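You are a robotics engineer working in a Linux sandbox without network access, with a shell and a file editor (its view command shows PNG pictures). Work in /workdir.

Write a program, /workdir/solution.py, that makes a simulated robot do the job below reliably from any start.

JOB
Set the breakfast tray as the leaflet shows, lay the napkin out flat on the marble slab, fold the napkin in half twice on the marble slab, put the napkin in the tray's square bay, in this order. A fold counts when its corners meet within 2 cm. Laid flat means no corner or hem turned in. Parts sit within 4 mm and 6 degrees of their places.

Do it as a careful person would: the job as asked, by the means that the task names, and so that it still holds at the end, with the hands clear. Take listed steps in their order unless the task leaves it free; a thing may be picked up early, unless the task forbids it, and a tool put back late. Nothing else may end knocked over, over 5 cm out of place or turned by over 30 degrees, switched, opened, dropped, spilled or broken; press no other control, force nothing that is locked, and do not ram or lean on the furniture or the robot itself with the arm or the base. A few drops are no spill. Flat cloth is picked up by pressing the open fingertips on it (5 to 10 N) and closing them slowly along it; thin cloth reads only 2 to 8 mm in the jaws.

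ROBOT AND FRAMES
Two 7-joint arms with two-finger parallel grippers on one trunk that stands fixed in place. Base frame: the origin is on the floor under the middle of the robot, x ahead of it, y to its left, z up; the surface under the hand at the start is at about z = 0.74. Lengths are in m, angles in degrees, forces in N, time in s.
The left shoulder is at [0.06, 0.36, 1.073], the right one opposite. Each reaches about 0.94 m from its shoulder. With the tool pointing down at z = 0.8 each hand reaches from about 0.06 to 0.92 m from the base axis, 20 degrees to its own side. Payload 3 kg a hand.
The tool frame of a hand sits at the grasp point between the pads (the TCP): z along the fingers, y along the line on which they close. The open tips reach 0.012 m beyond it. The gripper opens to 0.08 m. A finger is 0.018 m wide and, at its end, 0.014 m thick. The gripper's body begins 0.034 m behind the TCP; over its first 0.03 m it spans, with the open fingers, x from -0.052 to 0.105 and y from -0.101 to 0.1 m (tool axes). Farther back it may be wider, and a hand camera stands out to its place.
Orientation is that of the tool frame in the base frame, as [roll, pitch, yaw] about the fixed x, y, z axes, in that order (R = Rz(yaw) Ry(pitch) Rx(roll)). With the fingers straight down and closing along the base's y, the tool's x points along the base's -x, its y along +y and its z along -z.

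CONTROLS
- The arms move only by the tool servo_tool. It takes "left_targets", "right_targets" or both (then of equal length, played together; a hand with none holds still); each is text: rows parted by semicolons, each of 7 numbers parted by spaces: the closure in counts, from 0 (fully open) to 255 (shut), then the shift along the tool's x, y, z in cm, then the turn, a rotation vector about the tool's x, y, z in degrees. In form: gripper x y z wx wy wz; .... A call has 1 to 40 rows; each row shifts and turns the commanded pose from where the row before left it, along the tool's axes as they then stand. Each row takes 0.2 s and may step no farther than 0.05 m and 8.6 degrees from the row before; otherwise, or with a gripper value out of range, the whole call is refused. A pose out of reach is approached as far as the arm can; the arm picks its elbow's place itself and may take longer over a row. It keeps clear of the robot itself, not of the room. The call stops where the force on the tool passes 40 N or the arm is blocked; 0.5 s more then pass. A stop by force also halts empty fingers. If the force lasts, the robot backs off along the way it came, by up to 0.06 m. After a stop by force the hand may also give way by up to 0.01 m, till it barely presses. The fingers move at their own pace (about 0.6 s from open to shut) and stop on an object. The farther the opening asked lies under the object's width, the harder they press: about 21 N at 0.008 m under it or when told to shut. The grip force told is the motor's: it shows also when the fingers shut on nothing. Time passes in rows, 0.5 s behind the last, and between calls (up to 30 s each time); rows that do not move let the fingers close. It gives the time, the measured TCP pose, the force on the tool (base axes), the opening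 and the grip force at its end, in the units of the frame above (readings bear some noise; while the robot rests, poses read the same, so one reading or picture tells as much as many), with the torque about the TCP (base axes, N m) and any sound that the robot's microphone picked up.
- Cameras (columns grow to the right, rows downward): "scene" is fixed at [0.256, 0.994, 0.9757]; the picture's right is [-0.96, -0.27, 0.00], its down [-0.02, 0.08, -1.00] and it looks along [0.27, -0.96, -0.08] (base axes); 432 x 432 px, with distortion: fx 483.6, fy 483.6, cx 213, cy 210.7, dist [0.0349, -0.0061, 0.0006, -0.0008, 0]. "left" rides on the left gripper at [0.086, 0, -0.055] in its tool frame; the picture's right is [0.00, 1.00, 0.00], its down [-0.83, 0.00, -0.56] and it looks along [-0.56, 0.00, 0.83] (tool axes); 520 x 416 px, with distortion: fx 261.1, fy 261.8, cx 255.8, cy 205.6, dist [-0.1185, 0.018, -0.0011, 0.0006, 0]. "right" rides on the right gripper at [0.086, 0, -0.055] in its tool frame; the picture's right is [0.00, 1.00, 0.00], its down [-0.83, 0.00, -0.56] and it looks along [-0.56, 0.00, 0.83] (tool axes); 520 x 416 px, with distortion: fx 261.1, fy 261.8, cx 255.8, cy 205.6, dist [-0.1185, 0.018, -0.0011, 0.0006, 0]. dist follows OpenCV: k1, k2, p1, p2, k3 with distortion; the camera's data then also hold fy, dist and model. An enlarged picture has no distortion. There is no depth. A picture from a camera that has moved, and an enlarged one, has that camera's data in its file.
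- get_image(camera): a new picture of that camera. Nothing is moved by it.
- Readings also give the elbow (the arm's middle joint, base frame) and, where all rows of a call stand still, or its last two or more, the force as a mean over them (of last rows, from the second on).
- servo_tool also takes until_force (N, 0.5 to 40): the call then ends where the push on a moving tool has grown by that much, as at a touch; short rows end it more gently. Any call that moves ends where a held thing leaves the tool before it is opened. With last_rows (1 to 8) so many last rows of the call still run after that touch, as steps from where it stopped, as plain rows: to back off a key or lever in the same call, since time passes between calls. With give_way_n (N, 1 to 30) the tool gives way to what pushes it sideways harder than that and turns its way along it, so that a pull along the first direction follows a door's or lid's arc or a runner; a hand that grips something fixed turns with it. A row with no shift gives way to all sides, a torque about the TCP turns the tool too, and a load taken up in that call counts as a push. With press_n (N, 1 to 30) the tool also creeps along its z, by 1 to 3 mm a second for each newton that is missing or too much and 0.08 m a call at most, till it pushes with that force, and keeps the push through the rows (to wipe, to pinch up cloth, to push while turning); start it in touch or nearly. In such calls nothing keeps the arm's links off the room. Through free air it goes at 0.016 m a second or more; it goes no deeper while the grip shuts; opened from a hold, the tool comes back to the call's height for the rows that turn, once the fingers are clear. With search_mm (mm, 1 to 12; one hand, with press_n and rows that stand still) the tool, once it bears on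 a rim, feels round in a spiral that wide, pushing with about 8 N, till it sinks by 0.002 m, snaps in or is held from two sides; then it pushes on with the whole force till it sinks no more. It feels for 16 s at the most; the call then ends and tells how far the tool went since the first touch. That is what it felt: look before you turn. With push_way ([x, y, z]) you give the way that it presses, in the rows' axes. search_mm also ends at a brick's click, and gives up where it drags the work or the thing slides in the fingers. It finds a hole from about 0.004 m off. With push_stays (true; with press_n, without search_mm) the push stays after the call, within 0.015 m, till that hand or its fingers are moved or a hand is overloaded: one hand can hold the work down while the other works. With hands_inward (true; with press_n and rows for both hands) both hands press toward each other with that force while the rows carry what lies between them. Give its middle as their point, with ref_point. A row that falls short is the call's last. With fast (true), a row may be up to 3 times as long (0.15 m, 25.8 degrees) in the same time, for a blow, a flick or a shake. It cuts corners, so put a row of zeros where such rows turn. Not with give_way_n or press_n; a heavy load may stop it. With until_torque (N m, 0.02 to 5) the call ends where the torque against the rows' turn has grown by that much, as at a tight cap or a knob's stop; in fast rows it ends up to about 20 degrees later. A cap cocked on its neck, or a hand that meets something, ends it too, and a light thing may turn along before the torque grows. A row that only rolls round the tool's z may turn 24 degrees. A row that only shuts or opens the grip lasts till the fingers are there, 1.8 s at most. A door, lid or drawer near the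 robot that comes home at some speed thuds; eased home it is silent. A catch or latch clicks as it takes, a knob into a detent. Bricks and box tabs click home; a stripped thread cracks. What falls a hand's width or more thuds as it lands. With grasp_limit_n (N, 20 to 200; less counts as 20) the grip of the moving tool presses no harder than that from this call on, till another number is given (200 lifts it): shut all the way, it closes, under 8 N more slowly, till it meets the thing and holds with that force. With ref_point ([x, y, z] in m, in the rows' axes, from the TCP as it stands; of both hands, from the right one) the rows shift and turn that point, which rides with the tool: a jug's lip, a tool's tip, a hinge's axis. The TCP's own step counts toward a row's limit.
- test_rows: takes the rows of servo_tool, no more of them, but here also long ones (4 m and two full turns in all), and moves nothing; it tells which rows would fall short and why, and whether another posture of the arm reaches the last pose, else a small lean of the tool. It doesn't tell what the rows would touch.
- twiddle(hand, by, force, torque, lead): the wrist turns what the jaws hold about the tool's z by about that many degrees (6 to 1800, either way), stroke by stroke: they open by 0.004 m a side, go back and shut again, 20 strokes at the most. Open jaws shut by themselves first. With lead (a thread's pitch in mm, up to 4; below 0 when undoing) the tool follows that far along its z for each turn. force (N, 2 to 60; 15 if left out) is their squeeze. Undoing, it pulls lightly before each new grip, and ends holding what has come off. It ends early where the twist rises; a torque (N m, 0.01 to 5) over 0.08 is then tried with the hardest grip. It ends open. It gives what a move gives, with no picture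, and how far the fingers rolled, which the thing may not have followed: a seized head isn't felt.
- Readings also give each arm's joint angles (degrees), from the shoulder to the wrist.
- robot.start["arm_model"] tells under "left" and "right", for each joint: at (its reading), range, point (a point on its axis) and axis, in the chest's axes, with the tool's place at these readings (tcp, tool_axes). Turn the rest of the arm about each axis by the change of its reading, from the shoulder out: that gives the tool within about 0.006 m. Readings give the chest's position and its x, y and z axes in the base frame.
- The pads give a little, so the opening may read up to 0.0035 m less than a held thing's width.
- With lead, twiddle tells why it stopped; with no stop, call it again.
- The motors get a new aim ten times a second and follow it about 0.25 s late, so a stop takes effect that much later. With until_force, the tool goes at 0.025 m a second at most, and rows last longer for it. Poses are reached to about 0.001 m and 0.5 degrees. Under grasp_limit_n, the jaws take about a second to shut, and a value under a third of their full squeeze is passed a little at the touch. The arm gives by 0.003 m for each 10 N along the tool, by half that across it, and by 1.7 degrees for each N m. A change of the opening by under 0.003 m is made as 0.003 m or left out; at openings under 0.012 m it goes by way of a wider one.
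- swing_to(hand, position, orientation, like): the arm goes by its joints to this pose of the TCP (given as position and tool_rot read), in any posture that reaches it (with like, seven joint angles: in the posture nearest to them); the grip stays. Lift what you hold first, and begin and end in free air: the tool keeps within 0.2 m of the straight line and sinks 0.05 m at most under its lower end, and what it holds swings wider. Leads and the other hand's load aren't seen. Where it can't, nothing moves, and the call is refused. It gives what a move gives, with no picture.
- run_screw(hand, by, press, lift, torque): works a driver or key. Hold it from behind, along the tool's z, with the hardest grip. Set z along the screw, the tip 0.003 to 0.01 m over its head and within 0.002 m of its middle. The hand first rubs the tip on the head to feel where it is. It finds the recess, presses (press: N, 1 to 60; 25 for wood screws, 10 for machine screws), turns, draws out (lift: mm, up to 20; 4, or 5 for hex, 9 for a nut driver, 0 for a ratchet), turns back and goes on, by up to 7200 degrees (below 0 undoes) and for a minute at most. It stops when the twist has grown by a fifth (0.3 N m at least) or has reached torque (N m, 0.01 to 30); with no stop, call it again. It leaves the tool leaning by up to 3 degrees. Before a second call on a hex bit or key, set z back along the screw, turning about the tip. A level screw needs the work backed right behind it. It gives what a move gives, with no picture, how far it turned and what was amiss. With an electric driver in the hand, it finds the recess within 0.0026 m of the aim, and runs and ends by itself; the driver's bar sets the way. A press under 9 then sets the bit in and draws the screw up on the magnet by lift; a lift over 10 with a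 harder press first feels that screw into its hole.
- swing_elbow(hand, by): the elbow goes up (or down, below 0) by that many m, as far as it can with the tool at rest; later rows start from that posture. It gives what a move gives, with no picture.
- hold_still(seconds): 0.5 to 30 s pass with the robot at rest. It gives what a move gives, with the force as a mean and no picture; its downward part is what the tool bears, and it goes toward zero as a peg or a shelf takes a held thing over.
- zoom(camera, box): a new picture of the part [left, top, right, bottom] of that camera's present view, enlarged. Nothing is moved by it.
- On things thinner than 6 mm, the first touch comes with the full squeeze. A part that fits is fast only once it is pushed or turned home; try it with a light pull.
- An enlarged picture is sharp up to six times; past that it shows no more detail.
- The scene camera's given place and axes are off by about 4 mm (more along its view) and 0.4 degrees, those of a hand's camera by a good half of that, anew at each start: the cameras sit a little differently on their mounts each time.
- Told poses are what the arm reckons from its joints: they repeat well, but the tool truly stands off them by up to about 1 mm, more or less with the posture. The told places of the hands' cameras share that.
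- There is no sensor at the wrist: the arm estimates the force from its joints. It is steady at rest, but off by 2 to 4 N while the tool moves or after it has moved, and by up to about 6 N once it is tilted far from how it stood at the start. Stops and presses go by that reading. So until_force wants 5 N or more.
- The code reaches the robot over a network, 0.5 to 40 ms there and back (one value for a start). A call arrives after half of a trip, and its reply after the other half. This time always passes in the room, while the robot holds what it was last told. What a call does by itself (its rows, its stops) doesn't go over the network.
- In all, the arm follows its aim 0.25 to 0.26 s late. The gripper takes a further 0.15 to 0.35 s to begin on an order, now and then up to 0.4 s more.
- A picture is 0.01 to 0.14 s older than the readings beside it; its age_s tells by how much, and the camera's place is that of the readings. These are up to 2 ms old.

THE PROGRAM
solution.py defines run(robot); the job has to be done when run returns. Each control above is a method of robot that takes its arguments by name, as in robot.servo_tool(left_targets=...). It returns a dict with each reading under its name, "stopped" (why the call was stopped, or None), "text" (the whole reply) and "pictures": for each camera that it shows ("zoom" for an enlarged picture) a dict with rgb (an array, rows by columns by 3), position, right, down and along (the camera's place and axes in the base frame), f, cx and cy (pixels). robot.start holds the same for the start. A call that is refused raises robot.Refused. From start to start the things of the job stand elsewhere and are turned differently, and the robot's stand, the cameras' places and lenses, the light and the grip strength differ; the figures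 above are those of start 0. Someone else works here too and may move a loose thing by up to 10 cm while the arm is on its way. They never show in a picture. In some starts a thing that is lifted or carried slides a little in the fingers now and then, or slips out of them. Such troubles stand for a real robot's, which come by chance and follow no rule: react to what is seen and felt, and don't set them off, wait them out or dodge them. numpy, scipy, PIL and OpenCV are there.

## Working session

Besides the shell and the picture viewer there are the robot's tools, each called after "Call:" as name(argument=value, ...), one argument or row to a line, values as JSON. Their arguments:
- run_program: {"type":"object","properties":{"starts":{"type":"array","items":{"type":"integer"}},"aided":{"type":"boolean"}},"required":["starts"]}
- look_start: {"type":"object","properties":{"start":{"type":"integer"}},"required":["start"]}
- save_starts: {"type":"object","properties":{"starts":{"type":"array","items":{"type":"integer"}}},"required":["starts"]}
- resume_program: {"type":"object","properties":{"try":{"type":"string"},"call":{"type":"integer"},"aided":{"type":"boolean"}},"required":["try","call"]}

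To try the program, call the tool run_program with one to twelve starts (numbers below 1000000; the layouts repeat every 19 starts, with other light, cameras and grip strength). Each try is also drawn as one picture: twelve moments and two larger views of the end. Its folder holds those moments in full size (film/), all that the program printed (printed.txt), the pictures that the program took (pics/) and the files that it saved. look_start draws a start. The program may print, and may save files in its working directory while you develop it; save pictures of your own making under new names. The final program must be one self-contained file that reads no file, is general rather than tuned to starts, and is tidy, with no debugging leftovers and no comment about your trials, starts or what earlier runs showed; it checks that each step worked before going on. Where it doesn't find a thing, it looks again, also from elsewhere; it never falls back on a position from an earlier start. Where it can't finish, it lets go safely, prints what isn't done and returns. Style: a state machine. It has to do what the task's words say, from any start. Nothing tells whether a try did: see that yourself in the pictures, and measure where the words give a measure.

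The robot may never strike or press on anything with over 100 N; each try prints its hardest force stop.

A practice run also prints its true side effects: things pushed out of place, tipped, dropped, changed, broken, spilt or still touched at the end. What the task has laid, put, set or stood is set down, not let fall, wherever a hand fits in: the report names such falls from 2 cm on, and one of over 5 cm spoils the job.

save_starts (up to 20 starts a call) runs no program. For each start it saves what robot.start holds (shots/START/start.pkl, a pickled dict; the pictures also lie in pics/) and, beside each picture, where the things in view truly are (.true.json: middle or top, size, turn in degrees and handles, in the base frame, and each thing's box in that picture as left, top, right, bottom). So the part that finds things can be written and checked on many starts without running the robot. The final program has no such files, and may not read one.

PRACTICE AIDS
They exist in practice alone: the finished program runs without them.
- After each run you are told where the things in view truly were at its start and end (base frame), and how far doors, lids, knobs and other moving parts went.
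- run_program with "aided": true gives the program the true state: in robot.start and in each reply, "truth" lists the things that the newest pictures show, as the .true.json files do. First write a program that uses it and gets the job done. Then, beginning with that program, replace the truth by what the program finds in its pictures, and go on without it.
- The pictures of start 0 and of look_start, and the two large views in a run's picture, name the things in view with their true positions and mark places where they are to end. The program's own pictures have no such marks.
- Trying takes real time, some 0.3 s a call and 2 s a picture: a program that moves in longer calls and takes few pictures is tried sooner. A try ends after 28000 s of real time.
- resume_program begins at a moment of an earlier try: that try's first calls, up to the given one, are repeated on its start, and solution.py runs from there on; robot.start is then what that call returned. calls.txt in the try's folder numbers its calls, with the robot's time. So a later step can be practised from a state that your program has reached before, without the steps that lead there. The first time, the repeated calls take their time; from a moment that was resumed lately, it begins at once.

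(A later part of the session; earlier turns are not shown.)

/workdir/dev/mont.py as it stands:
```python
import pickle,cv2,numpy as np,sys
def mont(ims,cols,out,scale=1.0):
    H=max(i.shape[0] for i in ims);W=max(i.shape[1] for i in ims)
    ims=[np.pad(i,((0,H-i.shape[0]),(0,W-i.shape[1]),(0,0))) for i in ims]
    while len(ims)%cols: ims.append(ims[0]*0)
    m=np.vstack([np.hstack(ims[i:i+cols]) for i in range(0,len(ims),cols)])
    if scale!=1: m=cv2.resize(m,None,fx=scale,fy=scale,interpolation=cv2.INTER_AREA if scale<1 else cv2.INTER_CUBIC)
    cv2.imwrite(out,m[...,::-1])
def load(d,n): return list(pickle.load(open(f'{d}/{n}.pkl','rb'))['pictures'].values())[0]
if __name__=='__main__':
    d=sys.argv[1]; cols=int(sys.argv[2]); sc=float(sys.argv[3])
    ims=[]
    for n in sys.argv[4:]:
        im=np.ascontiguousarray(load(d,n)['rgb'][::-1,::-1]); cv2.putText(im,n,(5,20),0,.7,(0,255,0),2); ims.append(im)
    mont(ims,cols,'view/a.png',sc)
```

```bash
cd /workdir && for s in 0 1; do echo "=== $s"; grep -v "^SHORT\|^[a-z_]*_[a-z]*.*:\|^chest\|^clock" runs/012_start$s/log.txt | cut -c1-170 | head -110; done
```

```text
=== 0
slab [ 0.4951 -0.0577  0.3606] 0.2537025813361457 [ 0.491  -0.4048  0.3005] 0.5399246741256999 [ 0.6444 -0.0514 -3.2601] 0.45818248878821977
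calib right 4 [-0.002  -0.0029  0.0048 -0.0018 -0.0005 -0.0024 -0.0009 -0.0007 -0.0003] [0.1142 0.0949]
calib left 4 [ 0.0007 -0.0002 -0.0015  0.0015  0.0023 -0.0036 -0.0004 -0.0005  0.0001] [0.108  0.0884]
  survey beaker [0.4601 0.2157 0.74  ] 0.51
  survey egg cup [0.8014 0.2106 0.74  ] 0.47
  survey butter pot [0.3234 0.2067 0.74  ] 0.46
  survey honey pot [0.7052 0.3039 0.74  ] 0.43
  survey egg rest [0.4603 0.3201 0.74  ] 0.38
  survey egg [0.5852 0.2126 0.74  ] 0.31
  survey pepper shaker [0.3793 0.3544 0.74  ] 0.5
  survey salt shaker [0.5722 0.3442 0.74  ] 0.37
egg cup 55.0
  plan left egg cup -2.17 [  0.8014   0.2106   0.78   -90.     -12.      -0.    ] [  0.5645   0.041    0.78   -60.     -10.3923  -6.    ]
left hand out of reach, approached as far as the arm can: row 34 (row 34: the arm is stretched; short by 0.027 m and 3.0 degrees)
left joints allow a turn about the tool's z of: [140.0, -190.0]
TROUBLE the left hand was stopped on its way (fell short)
  survey beaker [0.46   0.2156 0.74  ] 0.5
  survey egg cup [0.8018 0.2103 0.74  ] 0.47
  survey butter pot [0.3233 0.2067 0.74  ] 0.47
  survey honey pot [0.7049 0.3039 0.74  ] 0.43
  survey egg rest [0.4605 0.3202 0.74  ] 0.38
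  survey egg [0.585  0.2126 0.74  ] 0.3
  survey pepper shaker [0.3793 0.3546 0.74  ] 0.49
  survey salt shaker [0.572  0.3442 0.74  ] 0.38
egg cup 74.2
  plan left egg cup -2.45 [  0.8018   0.2103   0.78   -75.     -11.5911  -3.1058] [  0.5645   0.041    0.78   -60.     -10.3923  -6.    ]
left hand out of reach, approached as far as the arm can: row 34 (row 34: the arm is stretched; short by 0.02 m and 2.0 degrees)
left joints allow a turn about the tool's z of: [150.0, -170.0]
TROUBLE the left hand was stopped on its way (fell short)
  survey beaker [0.4602 0.2155 0.74  ] 0.5
  survey egg cup [0.8017 0.2105 0.74  ] 0.47
  survey butter pot [0.3234 0.2067 0.74  ] 0.46
  survey honey pot [0.7054 0.3037 0.74  ] 0.43
  survey egg rest [0.4605 0.3201 0.74  ] 0.38
  survey egg [0.5854 0.2127 0.74  ] 0.3
  survey pepper shaker [0.379  0.3544 0.74  ] 0.5
  survey salt shaker [0.572  0.3439 0.74  ] 0.38
egg cup 94.9
  plan left egg cup -2.17 [  0.8017   0.2105   0.78   -90.     -12.      -0.    ] [  0.5645   0.041    0.78   -60.     -10.3923  -6.    ]
left hand out of reach, approached as far as the arm can: row 34 (row 34: the arm is stretched; short by 0.028 m and 3.0 degrees)
left joints allow a turn about the tool's z of: [140.0, -190.0]
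TROUBLE the left hand was stopped on its way (fell short)
  survey beaker [0.4601 0.2155 0.74  ] 0.49
  survey egg cup [0.8018 0.2106 0.74  ] 0.46
  survey butter pot [0.3232 0.2072 0.74  ] 0.47
  survey honey pot [0.7055 0.3035 0.74  ] 0.43
  survey egg rest [0.4602 0.3202 0.74  ] 0.37
  survey egg [0.585  0.2125 0.74  ] 0.3
  survey pepper shaker [0.379  0.3548 0.74  ] 0.47
  survey salt shaker [0.5719 0.3437 0.74  ] 0.37
egg 113.9
  plan left egg -0.16 [  0.585    0.2125   0.772  -45.      -0.       0.    ] [  0.5645   0.041    0.772  -45.      -0.       0.    ]
  hover egg [0.585  0.2137 0.74  ] [0.   1.15 0.  ] 0.37
  down egg [ 0.6  -0.05  0.  ] 0.46
  grip 0.0398 21.1
  in hand egg [0. 0. 0.] 0.52
  in hand egg [-0.2   0.5  -4.05] 0.59
  lower [-0.313   0.4613  0.1     0.      0.     -0.    ] [ 0.8 -0.1 -0.1] stopped in row 7 (left hand): the force on the tool changed by as much as was asked; the comman
TROUBLE no hand can get at the egg
  survey beaker [0.46   0.2157 0.74  ] 0.5
  survey egg cup [0.8012 0.2107 0.74  ] 0.47
  survey butter pot [0.3233 0.2067 0.74  ] 0.48
  survey honey pot [0.7052 0.3041 0.74  ] 0.42
  survey egg rest [0.4602 0.3202 0.74  ] 0.38
  survey egg [0.5646 0.0407 0.74  ] 0.43
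  survey pepper shaker [0.379  0.3547 0.74  ] 0.48
  survey salt shaker [0.5717 0.3442 0.74  ] 0.38
egg 144.0
  plan left egg -0.12 [  0.5646   0.0407   0.772  -30.      -0.       0.    ] [  0.5645   0.041    0.772  -45.      -0.       0.    ]
  hover egg [0.5648 0.0411 0.74  ] [0.15 0.4  0.  ] 0.58
  down egg [ 0.4  -0.25  0.  ] 0.51
  grip 0.0409 21.4
  in hand egg [0. 0. 0.] 0.61
  in hand egg [-1.5   0.7   0.45] 0.65
  lower [ 0.2281 -0.3798 -0.2     0.2003 -0.0012  0.1422] [-1.2  0.5  3.7] None
TROUBLE no hand can get at the egg
  survey beaker [0.46   0.2157 0.74  ] 0.5
  survey egg cup [0.8014 0.2109 0.74  ] 0.46
  survey butter pot [0.3233 0.2066 0.74  ] 0.47
  survey honey pot [0.705 0.304 0.74 ] 0.43
  survey egg rest [0.4602 0.3203 0.74  ] 0.38
  survey egg [0.5645 0.0406 0.74  ] 0.43
  survey pepper shaker [0.379  0.3541 0.74  ] 0.5
  survey salt shaker [0.5717 0.3442 0.74  ] 0.37
egg 175.6
  plan left egg -0.12 [  0.5645   0.0406   0.772  -30.      -0.       0.    ] [  0.5645   0.041    0.772  -45.      -0.       0.    ]
  hover egg [0.5648 0.0408 0.74  ] [0.35 0.25 0.  ] 0.57
  down egg [0. 0. 0.] 0.53
  grip 0.0398 20.7
  in hand egg [0.  0.3 0. ] 0.54
  in hand egg [-0.4   0.7  -4.95] 0.6
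  lower [-0.1096 -0.0421 -0.299   0.4007 -0.0737  0.2131] [ 1.2 -0.5 -0.1] stopped in row 7 (left hand): the force on the tool changed by as much as was asked; the comman
TROUBLE no hand can get at the egg
  survey beaker [0.4601 0.2155 0.74  ] 0.51
  survey egg cup [0.8017 0.2105 0.74  ] 0.45
  survey butter pot [0.3233 0.2065 0.74  ] 0.48
  survey honey pot [0.705  0.3039 0.74  ] 0.42
  survey egg rest [0.4603 0.3199 0.74  ] 0.38
  survey egg [0.5638 0.0408 0.74  ] 0.42
  survey pepper shaker [0.379  0.3544 0.74  ] 0.48
  survey salt shaker [0.5718 0.3439 0.74  ] 0.38
honey pot 204.9
  plan left honey pot -0.47 [ 0.705   0.3039  0.779  60.     -0.      0.    ] [  0.504    0.1206   0.779  -45.      -0.       0.    ]
  hover honey pot [0.7044 0.3047 0.74  ] [-0.55  0.85  0.  ] 0.63
  down honey pot [0.  0.6 0. ] 0.61
  grip 0.0435 21.1
  in hand honey pot [0. 0. 0.] 0.58
  in hand honey pot [ 0.4  -0.2   0.15] 0.58
  lower [-0.4947  0.2246 -0.0985  0.0005  0.2121 -0.0707] [1.2 1.2 1. ] stopped in row 7 (left hand): the force on the tool changed by as much as was asked; the commanded
  plan right honey pot -1.06 [ 0.504   0.1206  0.779  75.     -0.      0.    ] [ 0.628 -0.332  0.786 90.    -0.     0.   ]
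=== 1
slab [ 0.5911 -0.056   0.    ] 0.390995650990956 [ 0.5831 -0.4007 -0.3005] 0.5843954345131547 [ 0.7203 -0.0577  1.6228] 0.5116885915354983
calib right 4 [-0.0006  0.0017  0.0005 -0.0007 -0.0046 -0.0063  0.001  -0.0003 -0.0003] [0.1213 0.1299]
calib left 4 [ 0.0002  0.0017 -0.0003 -0.0024  0.004   0.0022  0.0007 -0.0001  0.0001] [0.1416 0.1309]
  survey beaker [0.6714 0.2    0.74  ] 0.51
  survey egg cup [0.5881 0.1848 0.74  ] 0.51
  survey butter pot [0.4511 0.226  0.74  ] 0.49
  survey honey pot [0.672  0.3061 0.74  ] 0.54
  survey egg rest [0.5597 0.3196 0.74  ] 0.39
  survey egg [0.4489 0.3612 0.74  ] 0.36
  survey pepper shaker [0.7438 0.3059 0.74  ] 0.45
  survey salt shaker [0.5112 0.2166 0.74  ] 0.42
egg cup 55.0
  plan right egg cup -0.8 [ 0.5881  0.1848  0.78   30.     -0.      0.    ] [ 0.7117 -0.4055  0.787  15.     -0.      0.    ]
  hover egg cup [0.5867 0.1854 0.74  ] [-1.4  0.6  0. ] 0.69
  down egg cup [-0.25  0.2   0.  ] 0.71
  grip 0.0475 23.6
  in hand egg cup [0. 0. 0.] 0.82
  in hand egg cup [0. 0. 0.] 0.82
  tray [ 0.5873 -0.4049  0.0781] 0.83
  lower [-0.1523  0.3474  0.      0.0997 -0.0335  0.5088] [ 1.5 -2.1  2.8] stopped in row 8 (right hand): the force on the tool changed by as much as was asked; the comma
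  confirm egg cup [0.95 1.85 0.  ] 0.41
egg 82.8
  plan left egg -1.55 [  0.4489   0.3612   0.772  -90.      24.       0.    ] [  0.5434   0.1005   0.772  -75.      23.1822   6.2117]
  hover egg [0.4493 0.3623 0.74  ] [0.4  1.15 0.  ] 0.51
  down egg [0.25 0.15 0.  ] 0.11
  grip 0.0403 19.4
  in hand egg [0.  0.1 0. ] 0.64
  in hand egg [-2.3  1.4  0.3] 0.69
  lower [-0.0215 -0.3753 -0.0913 -0.021  -0.3598 -0.2029] [1.6 0.7 1.9] stopped in row 7 (left hand): the force on the tool changed by as much as was asked; the commanded
  plan right egg -0.09 [ 0.5434  0.1005  0.772  60.     -0.      0.    ] [ 0.7111 -0.4029  0.807  15.     -0.      0.    ]
  hover egg [0.5424 0.099  0.74  ] [-1.   -1.55  0.  ] 0.64
  down egg [-1.   -0.25  0.  ] 0.55
  grip 0.041 19.0
  in hand egg [0.  0.9 0. ] 0.62
  in hand egg [-0.9  1.4  0.9] 0.66
  tray [ 0.5878 -0.4052  0.0932] 0.83
  lower [ 0.5258 -0.9218 -0.3992  0.4001  0.123  -0.0699] [-0.4 -1.8  1.5] stopped in row 8 (right hand): the force on the tool changed by as much as was asked; the comma
  confirm egg [-1.25 -0.75  0.  ] 0.24
honey pot 138.3
  plan left honey pot -1.18 [ 0.672   0.3061  0.779  45.     -0.      0.    ] [  0.5434   0.1005   0.779  -45.      -0.       0.    ]
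  hover honey pot [0.6714 0.3065 0.74  ] [-0.65  0.35  0.  ] 0.65
  down honey pot [-0.65 -0.25  0.  ] 0.57
  grip 0.0432 24.2
  in hand honey pot [0.  0.6 0. ] 0.64
  in hand honey pot [0.  0.6 0. ] 0.64
  lower [ 0.2627  0.1358 -0.3998  0.2002  0.07    0.2124] [2.3 0.3 2.5] stopped in row 7 (left hand): the force on the tool changed by as much as was asked; the commanded
  plan right honey pot -2.63 [ 0.5434  0.1005  0.779  60.     -0.      0.    ] [  0.7264  -0.3329   0.786  -90.      -0.       0.    ]
  hover honey pot [0.543  0.1006 0.74  ] [-0.4   0.05  0.  ] 0.6
  down honey pot [-0.65 -0.05  0.  ] 0.47
  grip 0.0436 24.1
  in hand honey pot [0.  0.6 0. ] 0.68
  in hand honey pot [0.4  0.3  0.15] 0.69
  tray [ 0.5889 -0.406   0.6377] 0.57
  lower [-0.6405 -0.2124 -0.9004 -0.1998 -0.1003 -0.0993] [ 0.2 -2.9  4.2] None
  confirm honey pot [ 0.8  -1.85  0.  ] 0.38
beaker 188.8
  plan left beaker -0.05 [  0.6714   0.2      0.792  -45.      -0.       0.    ] [  0.5434   0.1005   0.792  -45.      -0.       0.    ]
  hover beaker [0.6717 0.2004 0.74  ] [0.35 0.4  0.  ] 0.61
  down beaker [-0.25  0.1   0.  ] 0.51
  grip 0.0529 24.0
  in hand beaker [0.  1.3 0. ] 0.63
  in hand beaker [-0.6  1.6  0. ] 0.64
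  lower [-0.1619 -0.6396 -1.3    -0.2     0.0002 -0.0002] [ 1.4 -1.   2.4] stopped in row 7 (left hand): the force on the tool changed by as much as was asked; the comman
  plan right beaker -0.68 [ 0.5434  0.1005  0.792  60.     -0.      0.    ] [  0.7284  -0.4765   0.799  -30.      -0.       0.    ]
  hover beaker [0.5424 0.0997 0.74  ] [-1.   -0.85  0.  ] 0.58
  down beaker [0.   0.45 0.  ] 0.49
  grip 0.0529 24.6
  in hand beaker [0.  1.3 0. ] 0.63
  in hand beaker [-1.5  1.8 -0.3] 0.67
  tray [ 0.5879 -0.4047  0.1238] 0.88
  lower [ 0.3929 -0.3975 -1.3    -0.1998 -0.2226  0.0138] [ 0.4 -1.4  1.4] stopped in row 8 (right hand): the force on the tool changed by as much as was asked; the comma
  confirm beaker [0.6  0.35 0.  ] 0.65
butter pot 242.1
  plan left butter pot -0.79 [  0.4511   0.226    0.767  -30.      -6.     -10.3923] [  0.4836   0.0602   0.767  -45.      -8.4853  -8.4853]
  hover butter pot [0.4501 0.2274 0.74  ] [-0.95  1.35  0.  ] 0.07
TROUBLE the butter pot is not where it was
  survey butter pot [0.4511 0.226  0.74  ] 0.5
  survey egg rest [0.5599 0.3196 0.74  ] 0.38
  survey pepper shaker [0.7438 0.3059 0.74  ] 0.55
  survey salt shaker [0.5114 0.2169 0.74  ] 0.43
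butter pot 260.0
  plan left butter pot -0.79 [  0.4511   0.226    0.767  -30.      -6.     -10.3923] [  0.4836   0.0602   0.767  -45.      -8.4853  -8.4853]
  hover butter pot [0.4498 0.2272 0.74  ] [-1.25  1.2   0.  ] 0.06
TROUBLE the butter pot is not where it was
  survey butter pot [0.4512 0.226  0.74  ] 0.48
  survey egg rest [0.5599 0.3199 0.74  ] 0.38
  survey pepper shaker [0.744  0.3061 0.74  ] 0.56
  survey salt shaker [0.5118 0.2172 0.74  ] 0.43
butter pot 274.6
  plan left butter pot -0.79 [  0.4512   0.226    0.767  -30.      -6.     -10.3923] [  0.4836   0.0602   0.767  -45.      -8.4853  -8.4853]
  hover butter pot [0.45   0.2274 0.74  ] [-1.2   1.35  0.  ] 0.07
TROUBLE the butter pot is not where it was
  survey butter pot [0.4512 0.2262 0.74  ] 0.49
  survey egg rest [0.5599 0.3196 0.74  ] 0.38
  survey pepper shaker [0.7439 0.3061 0.74  ] 0.55
  survey salt shaker [0.5118 0.2172 0.74  ] 0.42
salt shaker 289.5
  plan right salt shaker -0.86 [  0.5118   0.2172   0.784   30.       6.     -10.3923] [  0.6546  -0.3346   0.791    0.      -0.     -12.    ]
  hover salt shaker [0.5108 0.2178 0.74  ] [-1.   0.6  0. ] 0.45
  down salt shaker [-0.35  0.05  0.  ] 0.38
  grip 0.0292 24.2
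  in hand salt shaker [0.  3.1 0. ] 0.57
  in hand salt shaker [3.5 6.2 3.3] 0.7
  tray [ 0.5884 -0.4052  0.1509] 0.91
  lower [ 0.4071  0.0799  4.8932 -0.2867  0.0216  0.1997] [ 0.3 -1.   0.6] stopped in row 7 (right hand): the force on the tool changed by as much as was asked; the comma
  confirm salt shaker [3.15 2.   0.  ] 0.0
TROUBLE the salt shaker is not seated
  survey butter pot [0.4509 0.2261 0.74  ] 0.49
  survey egg rest [0.56   0.3198 0.74  ] 0.38
  survey pepper shaker [0.7439 0.3061 0.74  ] 0.55
```

```bash
cd /workdir && grep -A22 -m1 "^SHORT" runs/012_start0/log.txt | cut -c1-400; cat dev/lib.py dev/t_close.py dev/devlog.py
```

```text
SHORT left [-0.061  -0.0014  0.191   9.9823  0.492   0.1793] [  0.8014   0.2106   1.0761 -90.     -12.      -0.    ] clock: 64.5
left_position: [0.7404, 0.2092, 1.2671]
left_tool_rot: [-177.8, 11.3, 100.2]
left_force: [0.8, -0.3, -0.4]
left_torque: [0.01, -0.15, -0.2]
left_grip_width: 0.066
left_gripper_force: 0.0
left_joint angles: [9.9, 40.4, -3.4, 30.0, 14.4, 107.7, -68.1]
left_elbow: [0.3241, 0.319, 1.2598]
left hand out of reach, approached as far as the arm can: row 34 (row 34: the arm is stretched; short by 0.027 m and 3.0 degrees)
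right_position: [0.3594, -0.5595, 1.0492]
right_tool_rot: [-180.0, 0.0, -180.0]
right_force: [-0.1, 1.7, -1.1]
right_torque: [-0.14, 0.01, 0.14]
right_grip_width: 0.08
right_gripper_force: 0.1
right_joint angles: [-16.6, -33.6, -16.4, 153.3, -10.5, 59.7, -25.0]
right_elbow: [-0.051, -0.3509, 1.3798]
left joints allow a turn about the tool's z of: [140.0, -190.0]
chest position: [-0.0001, 0.0001, 1.0731]
chest axes: [[1.0, 0.0, 0.0], [0.0, 1.0, 0.0], [0.0, 0.0, 1.0]]
TROUBLE the left hand was stopped on its way (fell short)
  survey beaker [0.46   0.2156 0.74  ] 0.5
import sys,pickle,glob,os,json,time
import numpy as np, cv2
sys.path.insert(0,'/workdir/dev')
from mont import mont
np.set_printoptions(precision=4, suppress=True, linewidth=200)
def source(upto='9'):
    g={}
    src='\n\n'.join(open(f).read() for f in sorted(glob.glob('/workdir/src/*.py')) if os.path.basename(f)<upto+'~')
    open('/tmp/_all.py','w').write(src)
    exec(compile(src,'/tmp/_all.py','exec'),g)
    return g
G=source()
globals().update({k:v for k,v in G.items() if not k.startswith('__')})
def V(d,n,cw=None):
    if not d.startswith('/'): d='/workdir/runs/'+d
    x=pickle.load(open(f'{d}/{n}.pkl','rb'))
    if cw is None: cw=x.get('cw',(np.zeros(9),np.array([.11,.12])))
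    return View(x['pic'],x['tool'],x['opening'],*cw)
NM={'blue coffee beaker':'beaker','small honey pot':'honey pot','yellow egg cup':'egg cup','boiled egg':'egg','salt shaker':'salt shaker','pepper shaker':'pepper shaker','green butter pot':'butter pot','wooden egg rest':'egg rest'}
def up(im): return np.ascontiguousarray(im[::-1,::-1])
def lab(im,t):
    im=np.ascontiguousarray(im); cv2.putText(im,str(t),(5,20),0,.6,(0,255,0),2); return im
import sys; sys.path.insert(0,'/workdir/dev')
from lib import *
GH=GRIP_HEIGHT
ims=[]
for f in sys.argv[1:]:
    d,n=f.split(':'); p=glob.glob(f'/workdir/runs/{d}/{n}*.pkl')[0]; nm=os.path.basename(p)[:-4]; v=V(d,nm); name=nm.split('_')[1]
    im=cv2.resize(v.rgb,None,fx=2,fy=2,interpolation=cv2.INTER_CUBIC)
    if nm[:4] in('held','seat','down'):
        foot=v.tool[:3]-UP*GH[name]
        P,N=SHAPES[name].edges(v,foot[None],UP)
        for q in v.project(P[0]): cv2.circle(im,tuple(np.round(q*2+.5).astype(int)),1,(0,255,0))
    ims.append(lab(up(im)[:520,220:820],d[-2:]+nm))
mont(ims,3,'/workdir/view/a.png')

# ---- dev only
import pickle as _pk, time as _time
_logf = open('log.txt', 'a')
np.set_printoptions(precision=4, suppress=True, linewidth=200)
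def print(*a):
    _logf.write(' '.join(map(str, a)) + '\n'); _logf.flush()
_N = [0]
def keep(name, view):
    _pk.dump(dict(pic=dict(rgb=view.rgb, f=view.focal[0], fy=view.focal[1], cx=view.middle[0], cy=view.middle[1], dist=view.dist, position=view.told_position,
        right=view.told_axes[:, 0], down=view.told_axes[:, 1], along=view.told_axes[:, 2]), tool=view.tool, opening=view.opening, cw=(view.correction, view.white)), open(name + '.pkl', 'wb'))
    return view
import itertools as _it
COUNT = _it.count(100)
_run = run
def run(robot):
    import traceback
    try:
        _run(robot)
    except Exception:
        print('CRASH', traceback.format_exc())
```

```bash
cd /workdir && ls runs/012_start1/ | tr '\n' ' '; python3 dev/t_close.py 012_start1:hover1[23]?_butter 012_start1:seat*_salt 012_start1:done*_salt 012_start1:hover*_pepper 012_start1:down*_salt 012_start1:hover*_salt
```

```text
calls.txt done103_egg cup.pkl done110_egg.pkl done117_honey pot.pkl done124_beaker.pkl done131_salt shaker.pkl done139_pepper shaker.pkl down101_egg cup.pkl down105_egg.pkl down108_egg.pkl down112_honey pot.pkl down115_honey pot.pkl down119_beaker.pkl down122_beaker.pkl down129_salt shaker.pkl down133_pepper shaker.pkl down137_pepper shaker.pkl film film.png held106_egg.pkl held113_honey pot.pkl held120_beaker.pkl held134_pepper shaker.pkl hover100_egg cup.pkl hover104_egg.pkl hover107_egg.pkl hover111_honey pot.pkl hover114_honey pot.pkl hover118_beaker.pkl hover121_beaker.pkl hover125_butter pot.pkl hover126_butter pot.pkl hover127_butter pot.pkl hover128_salt shaker.pkl hover132_pepper shaker.pkl hover135_pepper shaker.pkl hover136_pepper shaker.pkl log.txt pics printed.txt seat102_egg cup.pkl seat109_egg.pkl seat116_honey pot.pkl seat123_beaker.pkl seat130_salt shaker.pkl seat138_pepper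 shaker.pkl solution.py 
```

View /workdir/view/a.png

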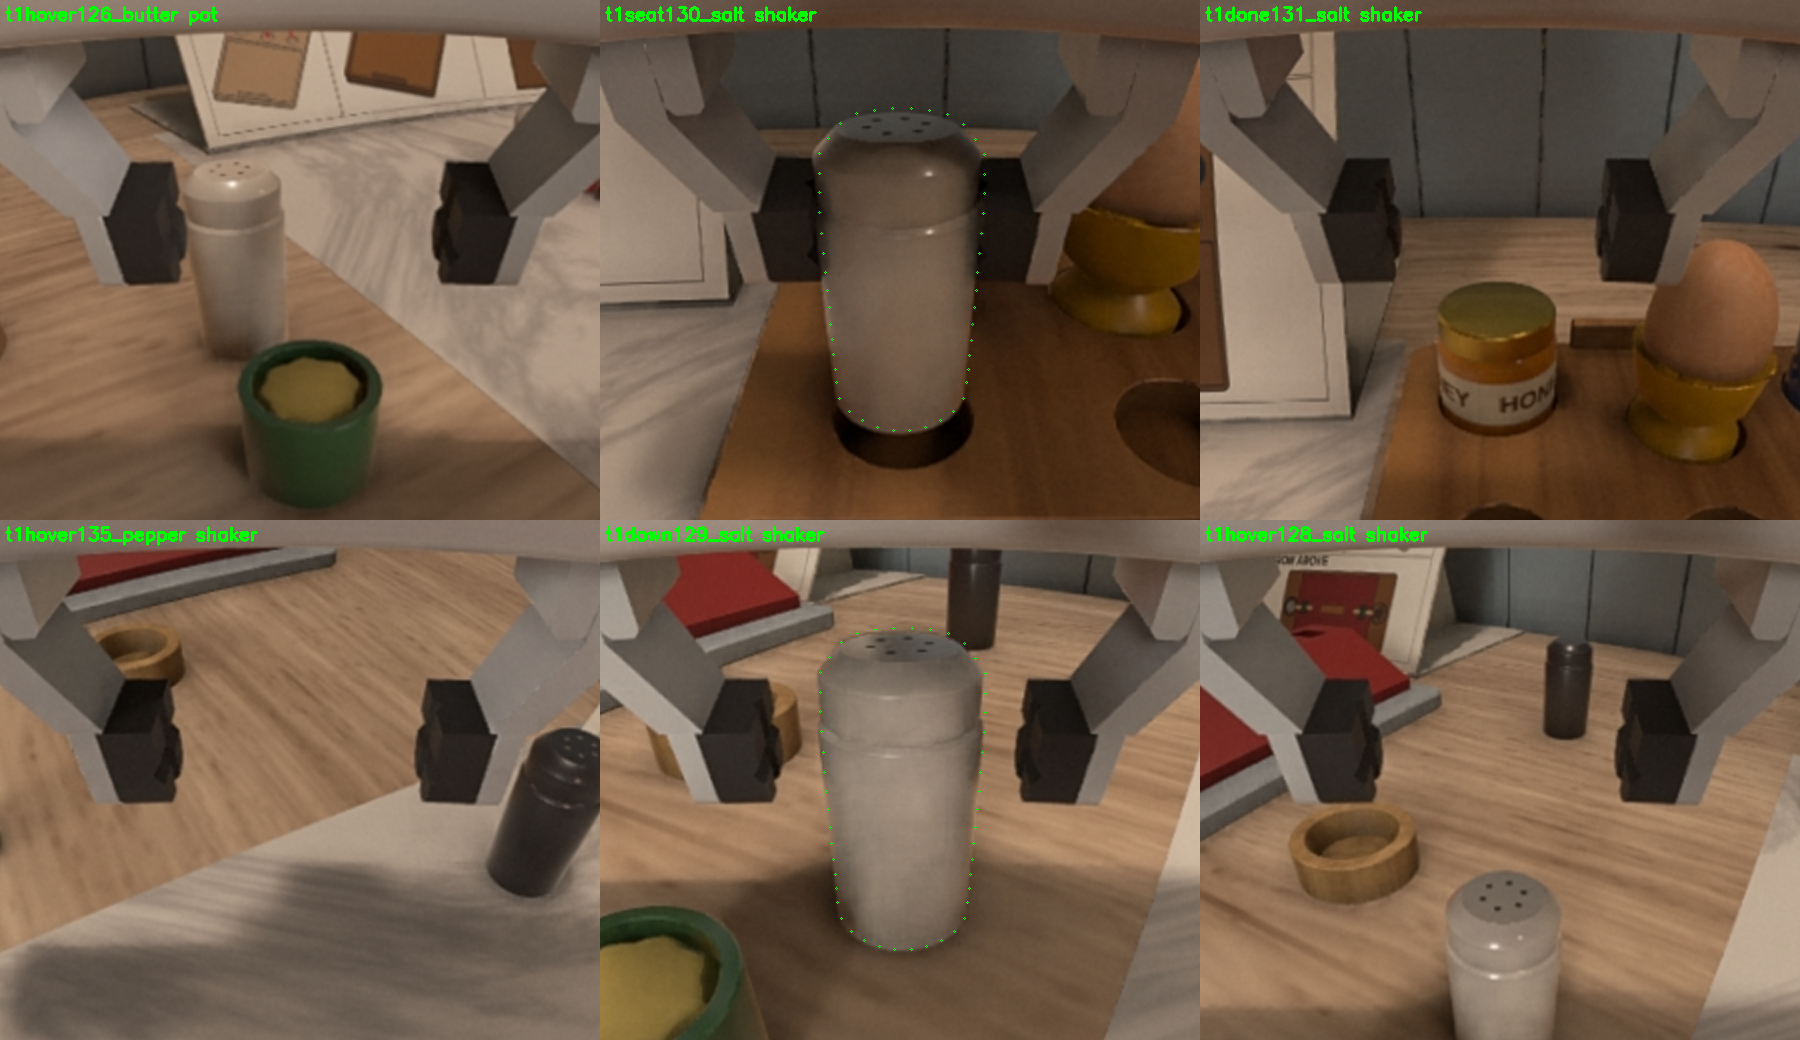

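View /workdir/start0/pics/000_scene.png

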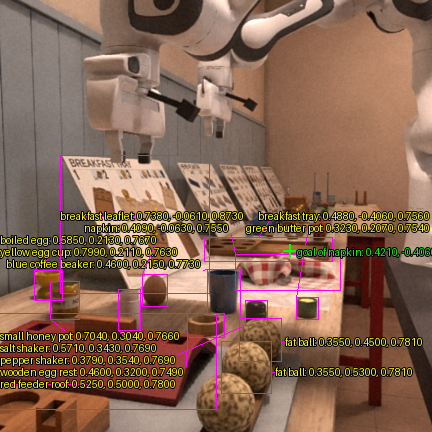

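```bash
cd /workdir && F='^SHORT\|^[a-z_]*_[a-z]*.*:\|^chest\|^clock\|joints allow'; grep -v "$F" runs/012_start4/log.txt | cut -c1-150 | head -42; grep -A12 -m1 "^SHORT" runs/012_start4/log.txt | cut -c1-300; for s in 5 6; do echo == $s; grep "plan\|TROUBLE\|^slab" runs/012_start$s/log.txt | cut -c1-150; done
```

```text
slab [0.546  0.0888 0.3005] 0.36777904408659345 [ 0.5415 -0.2576  0.3005] 0.6273030177557226 [ 0.6929  0.0959 -1.7455] 0.5645217961080242
calib right 4 [ 0.0003 -0.0017 -0.0003 -0.     -0.0017  0.002  -0.0009 -0.0005 -0.0004] [0.1015 0.1333]
calib left 4 [ 0.0012  0.0004 -0.0015  0.002   0.0016 -0.0079 -0.0005 -0.0003 -0.0001] [0.1058 0.1401]
  survey beaker [0.7433 0.4136 0.74  ] 0.42
  survey egg cup [0.4215 0.3442 0.74  ] 0.62
  survey butter pot [0.3662 0.4389 0.74  ] 0.5
  survey honey pot [0.6453 0.4337 0.74  ] 0.54
  survey egg rest [0.5108 0.469  0.74  ] 0.42
  survey egg [0.7391 0.4998 0.74  ] 0.28
  survey pepper shaker [0.6028 0.3692 0.74  ] 0.49
  survey salt shaker [0.3878 0.4944 0.74  ] 0.38
egg cup 55.2
  plan right egg cup -1.29 [ 0.4215  0.3442  0.78   75.     11.5911 -3.1058] [  0.6613  -0.2595   0.787   15.       3.1058 -11.5911]
  hover egg cup [0.4204 0.344  0.74  ] [-1.15 -0.25  0.  ] 0.72
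  down egg cup [-0.15  0.15  0.  ] 0.52
  grip 0.0481 22.8
  in hand egg cup [ 0.  -0.6  0. ] 0.82
  in hand egg cup [ 0.8  0.  -2.7] 0.84
  tray [ 0.5369 -0.2567  0.208 ] 0.82
  lower [-0.2157  0.6258  0.3873 -0.1     0.0056 -0.1019] [0.3 0.3 0.8] stopped in row 8 (right hand): the force on the tool changed by as much as was
  confirm egg cup [2.85 1.3  0.  ] 0.61
TROUBLE the egg cup is not seated
  survey beaker [0.7429 0.4136 0.74  ] 0.41
  survey egg cup [0.6462 0.434  0.74  ] 0.39
  survey butter pot [0.3662 0.4389 0.74  ] 0.49
  survey honey pot [0.7439 0.5017 0.74  ] 0.03
  survey egg rest [0.5108 0.4688 0.74  ] 0.42
  survey egg [0.7388 0.4998 0.74  ] 0.28
  survey pepper shaker [0.6027 0.3692 0.74  ] 0.5
  survey salt shaker [0.3878 0.4943 0.74  ] 0.38
  survey beaker [0.7428 0.4132 0.74  ] 0.5
  survey egg cup [0.646  0.4347 0.74  ] 0.37
  survey butter pot [0.3663 0.4392 0.74  ] 0.46
  survey honey pot [ 0.6514 -0.1458  0.747 ] 0.06
  survey egg rest [0.5106 0.4691 0.74  ] 0.44
  survey egg [0.7391 0.5001 0.74  ] 0.34
  survey pepper shaker [0.6029 0.3692 0.74  ] 0.53
  survey salt shaker [0.3876 0.494  0.74  ] 0.36
  survey beaker [0.7425 0.4133 0.74  ] 0.46
  survey egg cup [0.646  0.4347 0.74  ] 0.37
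  survey butter pot [0.3662 0.4389 0.74  ] 0.42
  survey honey pot [0.5056 0.4651 0.74  ] 0.02
SHORT left [  0.0347  -0.3326  -0.1225 -44.7     -8.4407  -8.5296] [0.36 0.56 1.05 0.   0.   0.  ] clock: 596.2
left_position: [0.3947, 0.2274, 0.9275]
left_tool_rot: [180.0, 12.0, 135.3]
left_force: [0.4, -0.1, -0.3]
left_torque: [-0.1, 0.18, -0.07]
left_grip_width: 0.0435
left_gripper_force: 0.0
left_joint angles: [-88.5, -10.0, 98.1, 139.6, -148.1, -32.8, 119.7]
left_elbow: [0.1398, 0.2919, 1.3819]
left hand out of reach, approached as far as the arm can: row 4 (row 4: joint 6, 7 at its end (1 is at the shoulder); short by 0.042 m and 0.0 degrees)
right_position: [0.36, -0.5594, 1.0503]
right_tool_rot: [180.0, -0.1, 179.8]
right_force: [0.5, 0.6, 0.3]
== 5
slab [ 0.6449 -0.0611  0.    ] 0.40631463562450854 [ 0.6369 -0.4047 -0.6011] 0.5386097427573873 [ 0.8149 -0.0407  0.351 ] 0.5200979403718688
  plan right egg cup -2.44 [ 0.6326  0.2283  0.78   60.     10.3923 -6.    ] [  0.7607  -0.4045   0.787   15.       3.1058 -11.5911]
TROUBLE the egg cup is not where it was
  plan right egg cup -0.39 [ 0.5561  0.1724  0.78   90.     -0.      0.    ] [ 0.7607 -0.4045  0.787  15.     -0.      0.    ]
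  plan left egg -0.57 [ 0.7099  0.2343  0.772   0.     -0.      0.    ] [  0.5528   0.1001   0.772  -45.      -0.       0.    ]
  plan right egg -0.14 [ 0.5528  0.1001  0.772  75.     -0.      0.    ] [ 0.762  -0.4049  0.807  15.     -0.      0.    ]
  plan left honey pot -0.53 [ 0.7511  0.3329  0.779  75.     -0.      0.    ] [  0.5528   0.1001   0.779  -45.      -0.       0.    ]
  plan right honey pot -1.67 [  0.5528   0.1001   0.779  -15.      -3.1058 -11.5911] [  0.7762  -0.3335   0.786  -75.     -11.5911  -3.1058]
  plan left beaker -0.68 [  0.8109   0.2484   0.792  -30.      -0.       0.    ] [  0.5528   0.1001   0.792  -45.      -0.       0.    ]
  plan right beaker -1.22 [ 0.5528  0.1001  0.792  60.     -0.      0.    ] [  0.7763  -0.4791   0.799  -30.      -0.       0.    ]
  plan left butter pot -0.82 [  0.4424   0.1776   0.767  -90.      12.       0.    ] [  0.4728   0.0995   0.767  -60.      10.3923   6.    ]
TROUBLE no hand can get at the butter pot
  plan left butter pot -0.05 [  0.4712   0.0983   0.767  -45.      -0.       0.    ] [  0.4728   0.0995   0.767  -45.      -0.       0.    ]
TROUBLE no hand can get at the butter pot
  plan left butter pot -0.05 [  0.472    0.0989   0.767  -45.      -0.       0.    ] [  0.4728   0.0995   0.767  -45.      -0.       0.    ]
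TROUBLE no hand can get at the butter pot
  plan right salt shaker -1.45 [ 0.5427  0.2248  0.784  15.     -0.      0.    ] [  0.7032  -0.3364   0.791  -30.      -0.       0.    ]
  plan right pepper shaker -1.16 [ 0.4876  0.2344  0.784  75.     -0.      0.    ] [ 0.7048 -0.4765  0.791  15.     -0.      0.    ]
== 6
slab [ 0.64   -0.0107  0.3005] 0.3456383313405195 [ 0.6339 -0.3578  0.3005] 0.5058717160069588 [ 0.8329  0.0498 -0.3606] 0.48731868668626777
  plan left egg cup -0.04 [  0.6242   0.2769   0.78   -30.      -0.       0.    ] [  0.475    0.1494   0.78   -45.      -0.       0.    ]
  plan right egg cup -0.13 [ 0.475   0.1494  0.78   60.     -0.      0.    ] [ 0.7625 -0.3549  0.787  15.     -0.      0.    ]
  plan right egg -0.94 [ 0.5332  0.2465  0.772  75.     -0.      0.    ] [ 0.7632 -0.3569  0.807  30.     -0.      0.    ]
  plan left honey pot -0.86 [  0.8282   0.3375   0.779  -30.      -0.       0.    ] [  0.475    0.1494   0.779  -45.      -0.       0.    ]
  plan right honey pot -1.58 [  0.475    0.1494   0.779  105.     -23.1822  -6.2117] [  0.7774  -0.2843   0.786  105.     -23.1822  -6.2117]
  plan left beaker -0.05 [  0.7384   0.3022   0.792  -30.      -0.       0.    ] [  0.475    0.1494   0.792  -45.      -0.       0.    ]
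  plan right beaker -1.16 [ 0.475   0.1494  0.792  60.     -0.      0.    ] [  0.7766  -0.4285   0.799  -30.      -0.       0.    ]
  plan left butter pot -1.19 [  0.4798   0.3712   0.767   90.     -12.       0.    ] [  0.4749   0.1694   0.767  -45.       8.4853   8.4853]
TROUBLE no hand can get at the butter pot
  plan left butter pot -0.0 [  0.4743   0.1714   0.767  -45.      -0.       0.    ] [  0.4749   0.1694   0.767  -45.      -0.       0.    ]
TROUBLE no hand can get at the butter pot
  plan left butter pot -0.0 [  0.474    0.1718   0.767  -45.      -0.       0.    ] [  0.4749   0.1694   0.767  -45.      -0.       0.    ]
TROUBLE no hand can get at the butter pot
  plan left salt shaker -0.88 [  0.6909   0.4051   0.784  -90.      12.       0.    ] [  0.4767  -0.1706   0.784  -75.      11.5911   3.1058]
  plan right salt shaker -0.7 [ 0.4767 -0.1706  0.784  45.     -0.      0.    ] [  0.7042  -0.2871   0.791  -30.      -0.       0.    ]
TROUBLE the salt shaker is not where it was
  plan right salt shaker -0.7 [ 0.4761 -0.169   0.784  45.     -0.      0.    ] [  0.7042  -0.2871   0.791  -30.      -0.       0.    ]
TROUBLE the salt shaker is not where it was
  plan right salt shaker -0.7 [ 0.4759 -0.1691  0.784  45.     -0.      0.    ] [  0.7042  -0.2871   0.791  -30.      -0.       0.    ]
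TROUBLE the salt shaker is not where it was
  plan left pepper shaker -0.07 [  0.4894   0.3172   0.784  -30.      -0.       0.    ] [  0.4753   0.0894   0.784  -45.      -0.       0.    ]
  plan right pepper shaker -1.12 [  0.4753   0.0894   0.784  -15.      -0.       0.    ] [ 0.7049 -0.4271  0.791  15.     -0.      0.    ]
```

```bash
cd /workdir && grep -h "in hand" runs/01[012]_*/log.txt | awk 'NR%2==1{a=$0;pa=$NF} NR%2==0{ if ($NF-pa>0.075) print a " || " $0}'; grep -h "lower" runs/01[012]_*/log.txt | cut -c1-60 | awk '{gsub(/\[/," "); if ($4>2|| $4<-2) print}'; grep -c "in hand" runs/01[012]_*/log.txt
```

```text
  in hand pepper shaker [ 1.8   9.7  -3.15] 0.62 ||   in hand egg cup [-4.  3.  0.] 0.77
  in hand honey pot [  3.7    2.8  -11.25] 0.52 ||   in hand honey pot [ 1.9  -0.7   0.15] 0.71
  in hand beaker [-3.6  3.   1.2] 0.61 ||   in hand beaker [-2.9   3.    1.05] 0.72
  in hand egg cup [-2.2   0.7   0.45] 0.69 ||   in hand egg cup [-1.2  3.2 -4.8] 0.8
  in hand honey pot [-0.4  4.  -5.1] 0.48 ||   in hand egg cup [-3.1  1.9  0. ] 0.75
  in hand honey pot [ 0.4  -0.2   0.15] 0.58 ||   in hand honey pot [0.  0.2 0. ] 0.71
  in hand salt shaker [-0.2 -0.6  0. ] 0.46 ||   in hand salt shaker [0.  0.2 0. ] 0.6
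  in hand pepper shaker [1.7  2.8  8.25] 0.65 ||   in hand egg cup [0. 0. 0.] 0.82
  in hand pepper shaker [-0.1  -0.1   1.35] 0.58 ||   in hand egg cup [ 0.  -0.6  0. ] 0.81
  in hand honey pot [-1.5  0.6  1.8] 0.52 ||   in hand honey pot [ 0.  -0.2  0. ] 0.69
  in hand beaker [-1.4   1.6   1.35] 0.49 ||   in hand beaker [0.  0.3 0. ] 0.64
  in hand salt shaker [-0.2  -0.4   1.35] 0.5 ||   in hand salt shaker [ 0.  11.1  0. ] 0.64
  in hand pepper shaker [ 0.5  9.8 -0.3] 0.61 ||   in hand egg cup [ 0.  -0.6  0. ] 0.82
  in hand butter pot [-1.8  1.2 -0.9] 0.69 ||   in hand egg cup [0. 0. 0.] 0.85
  in hand honey pot [ 0.2 -1.2  1.8] 0.67 ||   in hand honey pot [ 0.  -0.6  0. ] 0.75
  in hand pepper shaker [-1.3 10.9  2.7] 0.63 ||   in hand egg cup [0.  0.2 0. ] 0.78
  in hand honey pot [0.1 0.5 0. ] 0.59 ||   in hand honey pot [0.  1.3 0. ] 0.68
  in hand beaker [-2.1  2.3  0.9] 0.58 ||   in hand beaker [0.  0.7 0. ] 0.73
  lower   0.2646  0.1705  3.2712 -0.0108 -0.2029 -0.3486]  -
  lower   0.3742 -0.3379 -2.0711 -0.1     0.1412  0.1417]  -
  lower  -0.5216  0.2465  2.1172  0.     -0.025   0.0433]  -
  lower  -0.0364 -0.1276 -2.5607  0.3    -0.0027 -0.0678]   
  lower   0.157   0.6314 -4.397  -0.2    -0.0391 -0.0477]  -
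  lower  -0.1733 -0.4944 -2.0294 -0.1159  0.1523 -0.1836]   
  lower   0.1792  0.0631 -2.838  -0.0118  0.171  -0.0587]  -
  lower   0.2086 -0.1806 11.4909  0.0007  0.1544 -0.1967]  -
  lower   0.1748  0.0456 10.7909 -0.0002 -0.1155  0.3415]  -
  lower   0.3063 -0.1806 12.1909 -0.     -0.1035 -0.3864]  -
  lower   0.6737  0.5679 -2.432  -0.3129 -0.3373  0.255 ]   
  lower   0.2908 -0.2326 -2.6961 -0.1969 -0.2425 -0.0324]   
  lower  -0.6296 -0.5468  7.5722  0.      0.3182  0.3182]   
  lower  -0.7603  0.3214  9.5964  0.2946  0.3604 -0.3575]  -
  lower   0.3139  0.1964  5.2535 -0.1346 -0.0525  0.1943]   
  lower   0.0715  0.326  14.1118 -0.011   0.1019  0.4637]   
  lower  -0.8645  0.4243 12.5091  0.049   0.0196  0.0511]  -
  lower  0.6221 0.2033 7.0045 0.1864 0.2724 0.074 ]  0.7 0.7
  lower   0.4446  0.5923  7.2103 -0.307   0.1362  0.3459]  -
  lower   0.3032  0.0665  6.9422  0.0036 -0.2002  0.3605]  -
  lower   0.1313 -0.1161  8.1099  0.0969  0.1164 -0.0722]  -
  lower  -0.1226  0.064   7.2919 -0.0071  0.277   0.1259]  -
  lower   0.1162 -0.0343 -2.1054  0.0001 -0.0866  0.05  ]  -
  lower   0.152  -0.1432  9.5789  0.2    -0.0276  0.0961]  0
  lower   0.3207 -0.2442  9.7765  0.2     0.0239 -0.0971]   
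  lower   0.4071  0.0799  4.8932 -0.2867  0.0216  0.1997]   
  lower  -0.046   0.1235 -2.0003  0.2017  0.1486 -0.5461]   
  lower   0.4189  0.6529 10.5859 -0.3313  0.1973  0.4302]  -
  lower  -0.1715 -0.0032 -2.0009  0.     -0.1    -0.1732]   
  lower  -0.03    0.4145 -2.4985  0.3003 -0.1382 -0.0363]  -
  lower  -0.0603  0.4806  3.5016 -0.3003  0.1414 -0.1429]   
  lower  -0.1153 -0.2367 -2.6    -0.3995  0.295  -0.3365]  -
runs/010_start0/log.txt:0
runs/010_start1/log.txt:0
runs/010_start10/log.txt:0
runs/010_start11/log.txt:0
runs/010_start2/log.txt:0
runs/010_start3/log.txt:0
runs/010_start4/log.txt:0
runs/010_start5/log.txt:0
runs/010_start6/log.txt:0
runs/010_start7/log.txt:0
runs/010_start8/log.txt:0
runs/010_start9/log.txt:0
runs/011_start0/log.txt:13
runs/011_start10/log.txt:23
runs/011_start3/log.txt:9
runs/011_start9/log.txt:6
runs/012_start0/log.txt:20
runs/012_start1/log.txt:20
runs/012_start2/log.txt:20
runs/012_start4/log.txt:8
runs/012_start5/log.txt:26
runs/012_start6/log.txt:26
```

```bash
cd /workdir && F='^SHORT\|^[a-z_]*_[a-z]*.*:\|^chest\|^clock\|joints allow\|survey'; grep -v "$F" runs/012_start4/log.txt | cut -c1-170 | sed -n 14,62p; sed -n 1,3p runs/012_start4/calls.txt | cut -c1-250
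```

```text
TROUBLE the egg cup is not seated
egg cup 131.3
  plan left egg cup -0.5 [ 0.646   0.4347  0.78    0.     -0.      0.    ] [  0.3951   0.207    0.78   -45.      -0.       0.    ]
  hover egg cup [0.6494 0.4331 0.74  ] [ 3.4  -1.65  0.  ] 0.11
TROUBLE the egg cup is not where it was
egg cup 182.7
  plan left egg cup -0.5 [ 0.6459  0.4347  0.78    0.     -0.      0.    ] [  0.3951   0.207    0.78   -45.      -0.       0.    ]
  hover egg cup [0.649  0.4336 0.74  ] [ 3.15 -1.1   0.  ] 0.09
TROUBLE the egg cup is not where it was
egg 233.8
TROUBLE no hand can get at the egg
egg 279.7
TROUBLE no hand can get at the egg
egg 325.9
TROUBLE no hand can get at the egg
honey pot 371.1
TROUBLE the honey pot is nowhere to be seen
honey pot 417.4
TROUBLE the honey pot is nowhere to be seen
honey pot 462.4
TROUBLE the honey pot is nowhere to be seen
beaker 507.6
  plan left beaker -0.1 [  0.742    0.4134   0.792  -45.      -0.       0.    ] [  0.3951   0.207    0.792  -45.      -0.       0.    ]
  hover beaker [0.742 0.413 0.74 ] [ 0.   -0.45  0.  ] 0.58
  down beaker [0.  0.4 0. ] 0.31
  grip 0.0529 22.6
  in hand beaker [0.  1.1 0. ] 0.63
  in hand beaker [-1.4  1.6  0. ] 0.65
  lower [-0.0462 -0.4368 -0.9002  0.0002  0.0707 -0.2121] [ 0.  -0.1 -1.2] stopped in row 7 (left hand): the force on the tool changed by as much as was asked; the comman
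  plan right beaker -0.59 [ 0.3951  0.207   0.792  75.     -0.      0.    ] [  0.676   -0.3282   0.799  -75.      -0.       0.    ]
  hover beaker [0.3944 0.2052 0.74  ] [-0.65 -1.8   0.  ] 0.57
  down beaker [-0.25  0.35  0.  ] 0.5
  grip 0.0527 23.6
  in hand beaker [0.  0.6 0. ] 0.71
  in hand beaker [-0.6  0.8  0. ] 0.72
  tray [ 0.5364 -0.2574  0.4063] 0.7
  lower [ 1.0315  0.4038 -0.2     0.3    -0.0963 -0.0269] [-1.6  1.9  2.7] stopped in row 8 (right hand): the force on the tool changed by as much as was asked; the comma
  confirm beaker [ 1.75 -0.2   0.  ] 0.43
butter pot 569.0
  plan left butter pot -0.93 [ 0.366   0.4392  0.767  45.      8.4853 -8.4853] [  0.3951   0.227    0.767  -45.      -8.4853  -8.4853]
  hover butter pot [0.3645 0.4395 0.74  ] [-1.55  0.3   0.  ] 0.41
  down butter pot [-0.55  0.    0.  ] 0.25
  grip 0.0335 23.4
  in hand butter pot [ 0.  -0.2  0. ] 0.63
  in hand butter pot [-1.8  1.2 -0.9] 0.69
  lower [ 0.2725  0.634  -0.0047  0.3687 -0.0147  0.2951] [-0.6  0.5 -0.9] stopped in row 8 (left hand): the force on the tool changed by as much as was asked; the comman
left hand out of reach, approached as far as the arm can: row 4 (row 4: joint 6, 7 at its end (1 is at the shoulder); short by 0.042 m and 0.0 degrees)
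TROUBLE no hand can get at the butter pot
left hand out of reach, approached as far as the arm can: row 1 (row 1: joint 6, 7 at its end (1 is at the shoulder); short by 0.029 m and 0.0 degrees)
1 3.1 s servo_tool
2 6.2 s servo_tool
3 6.3 s get_image
```

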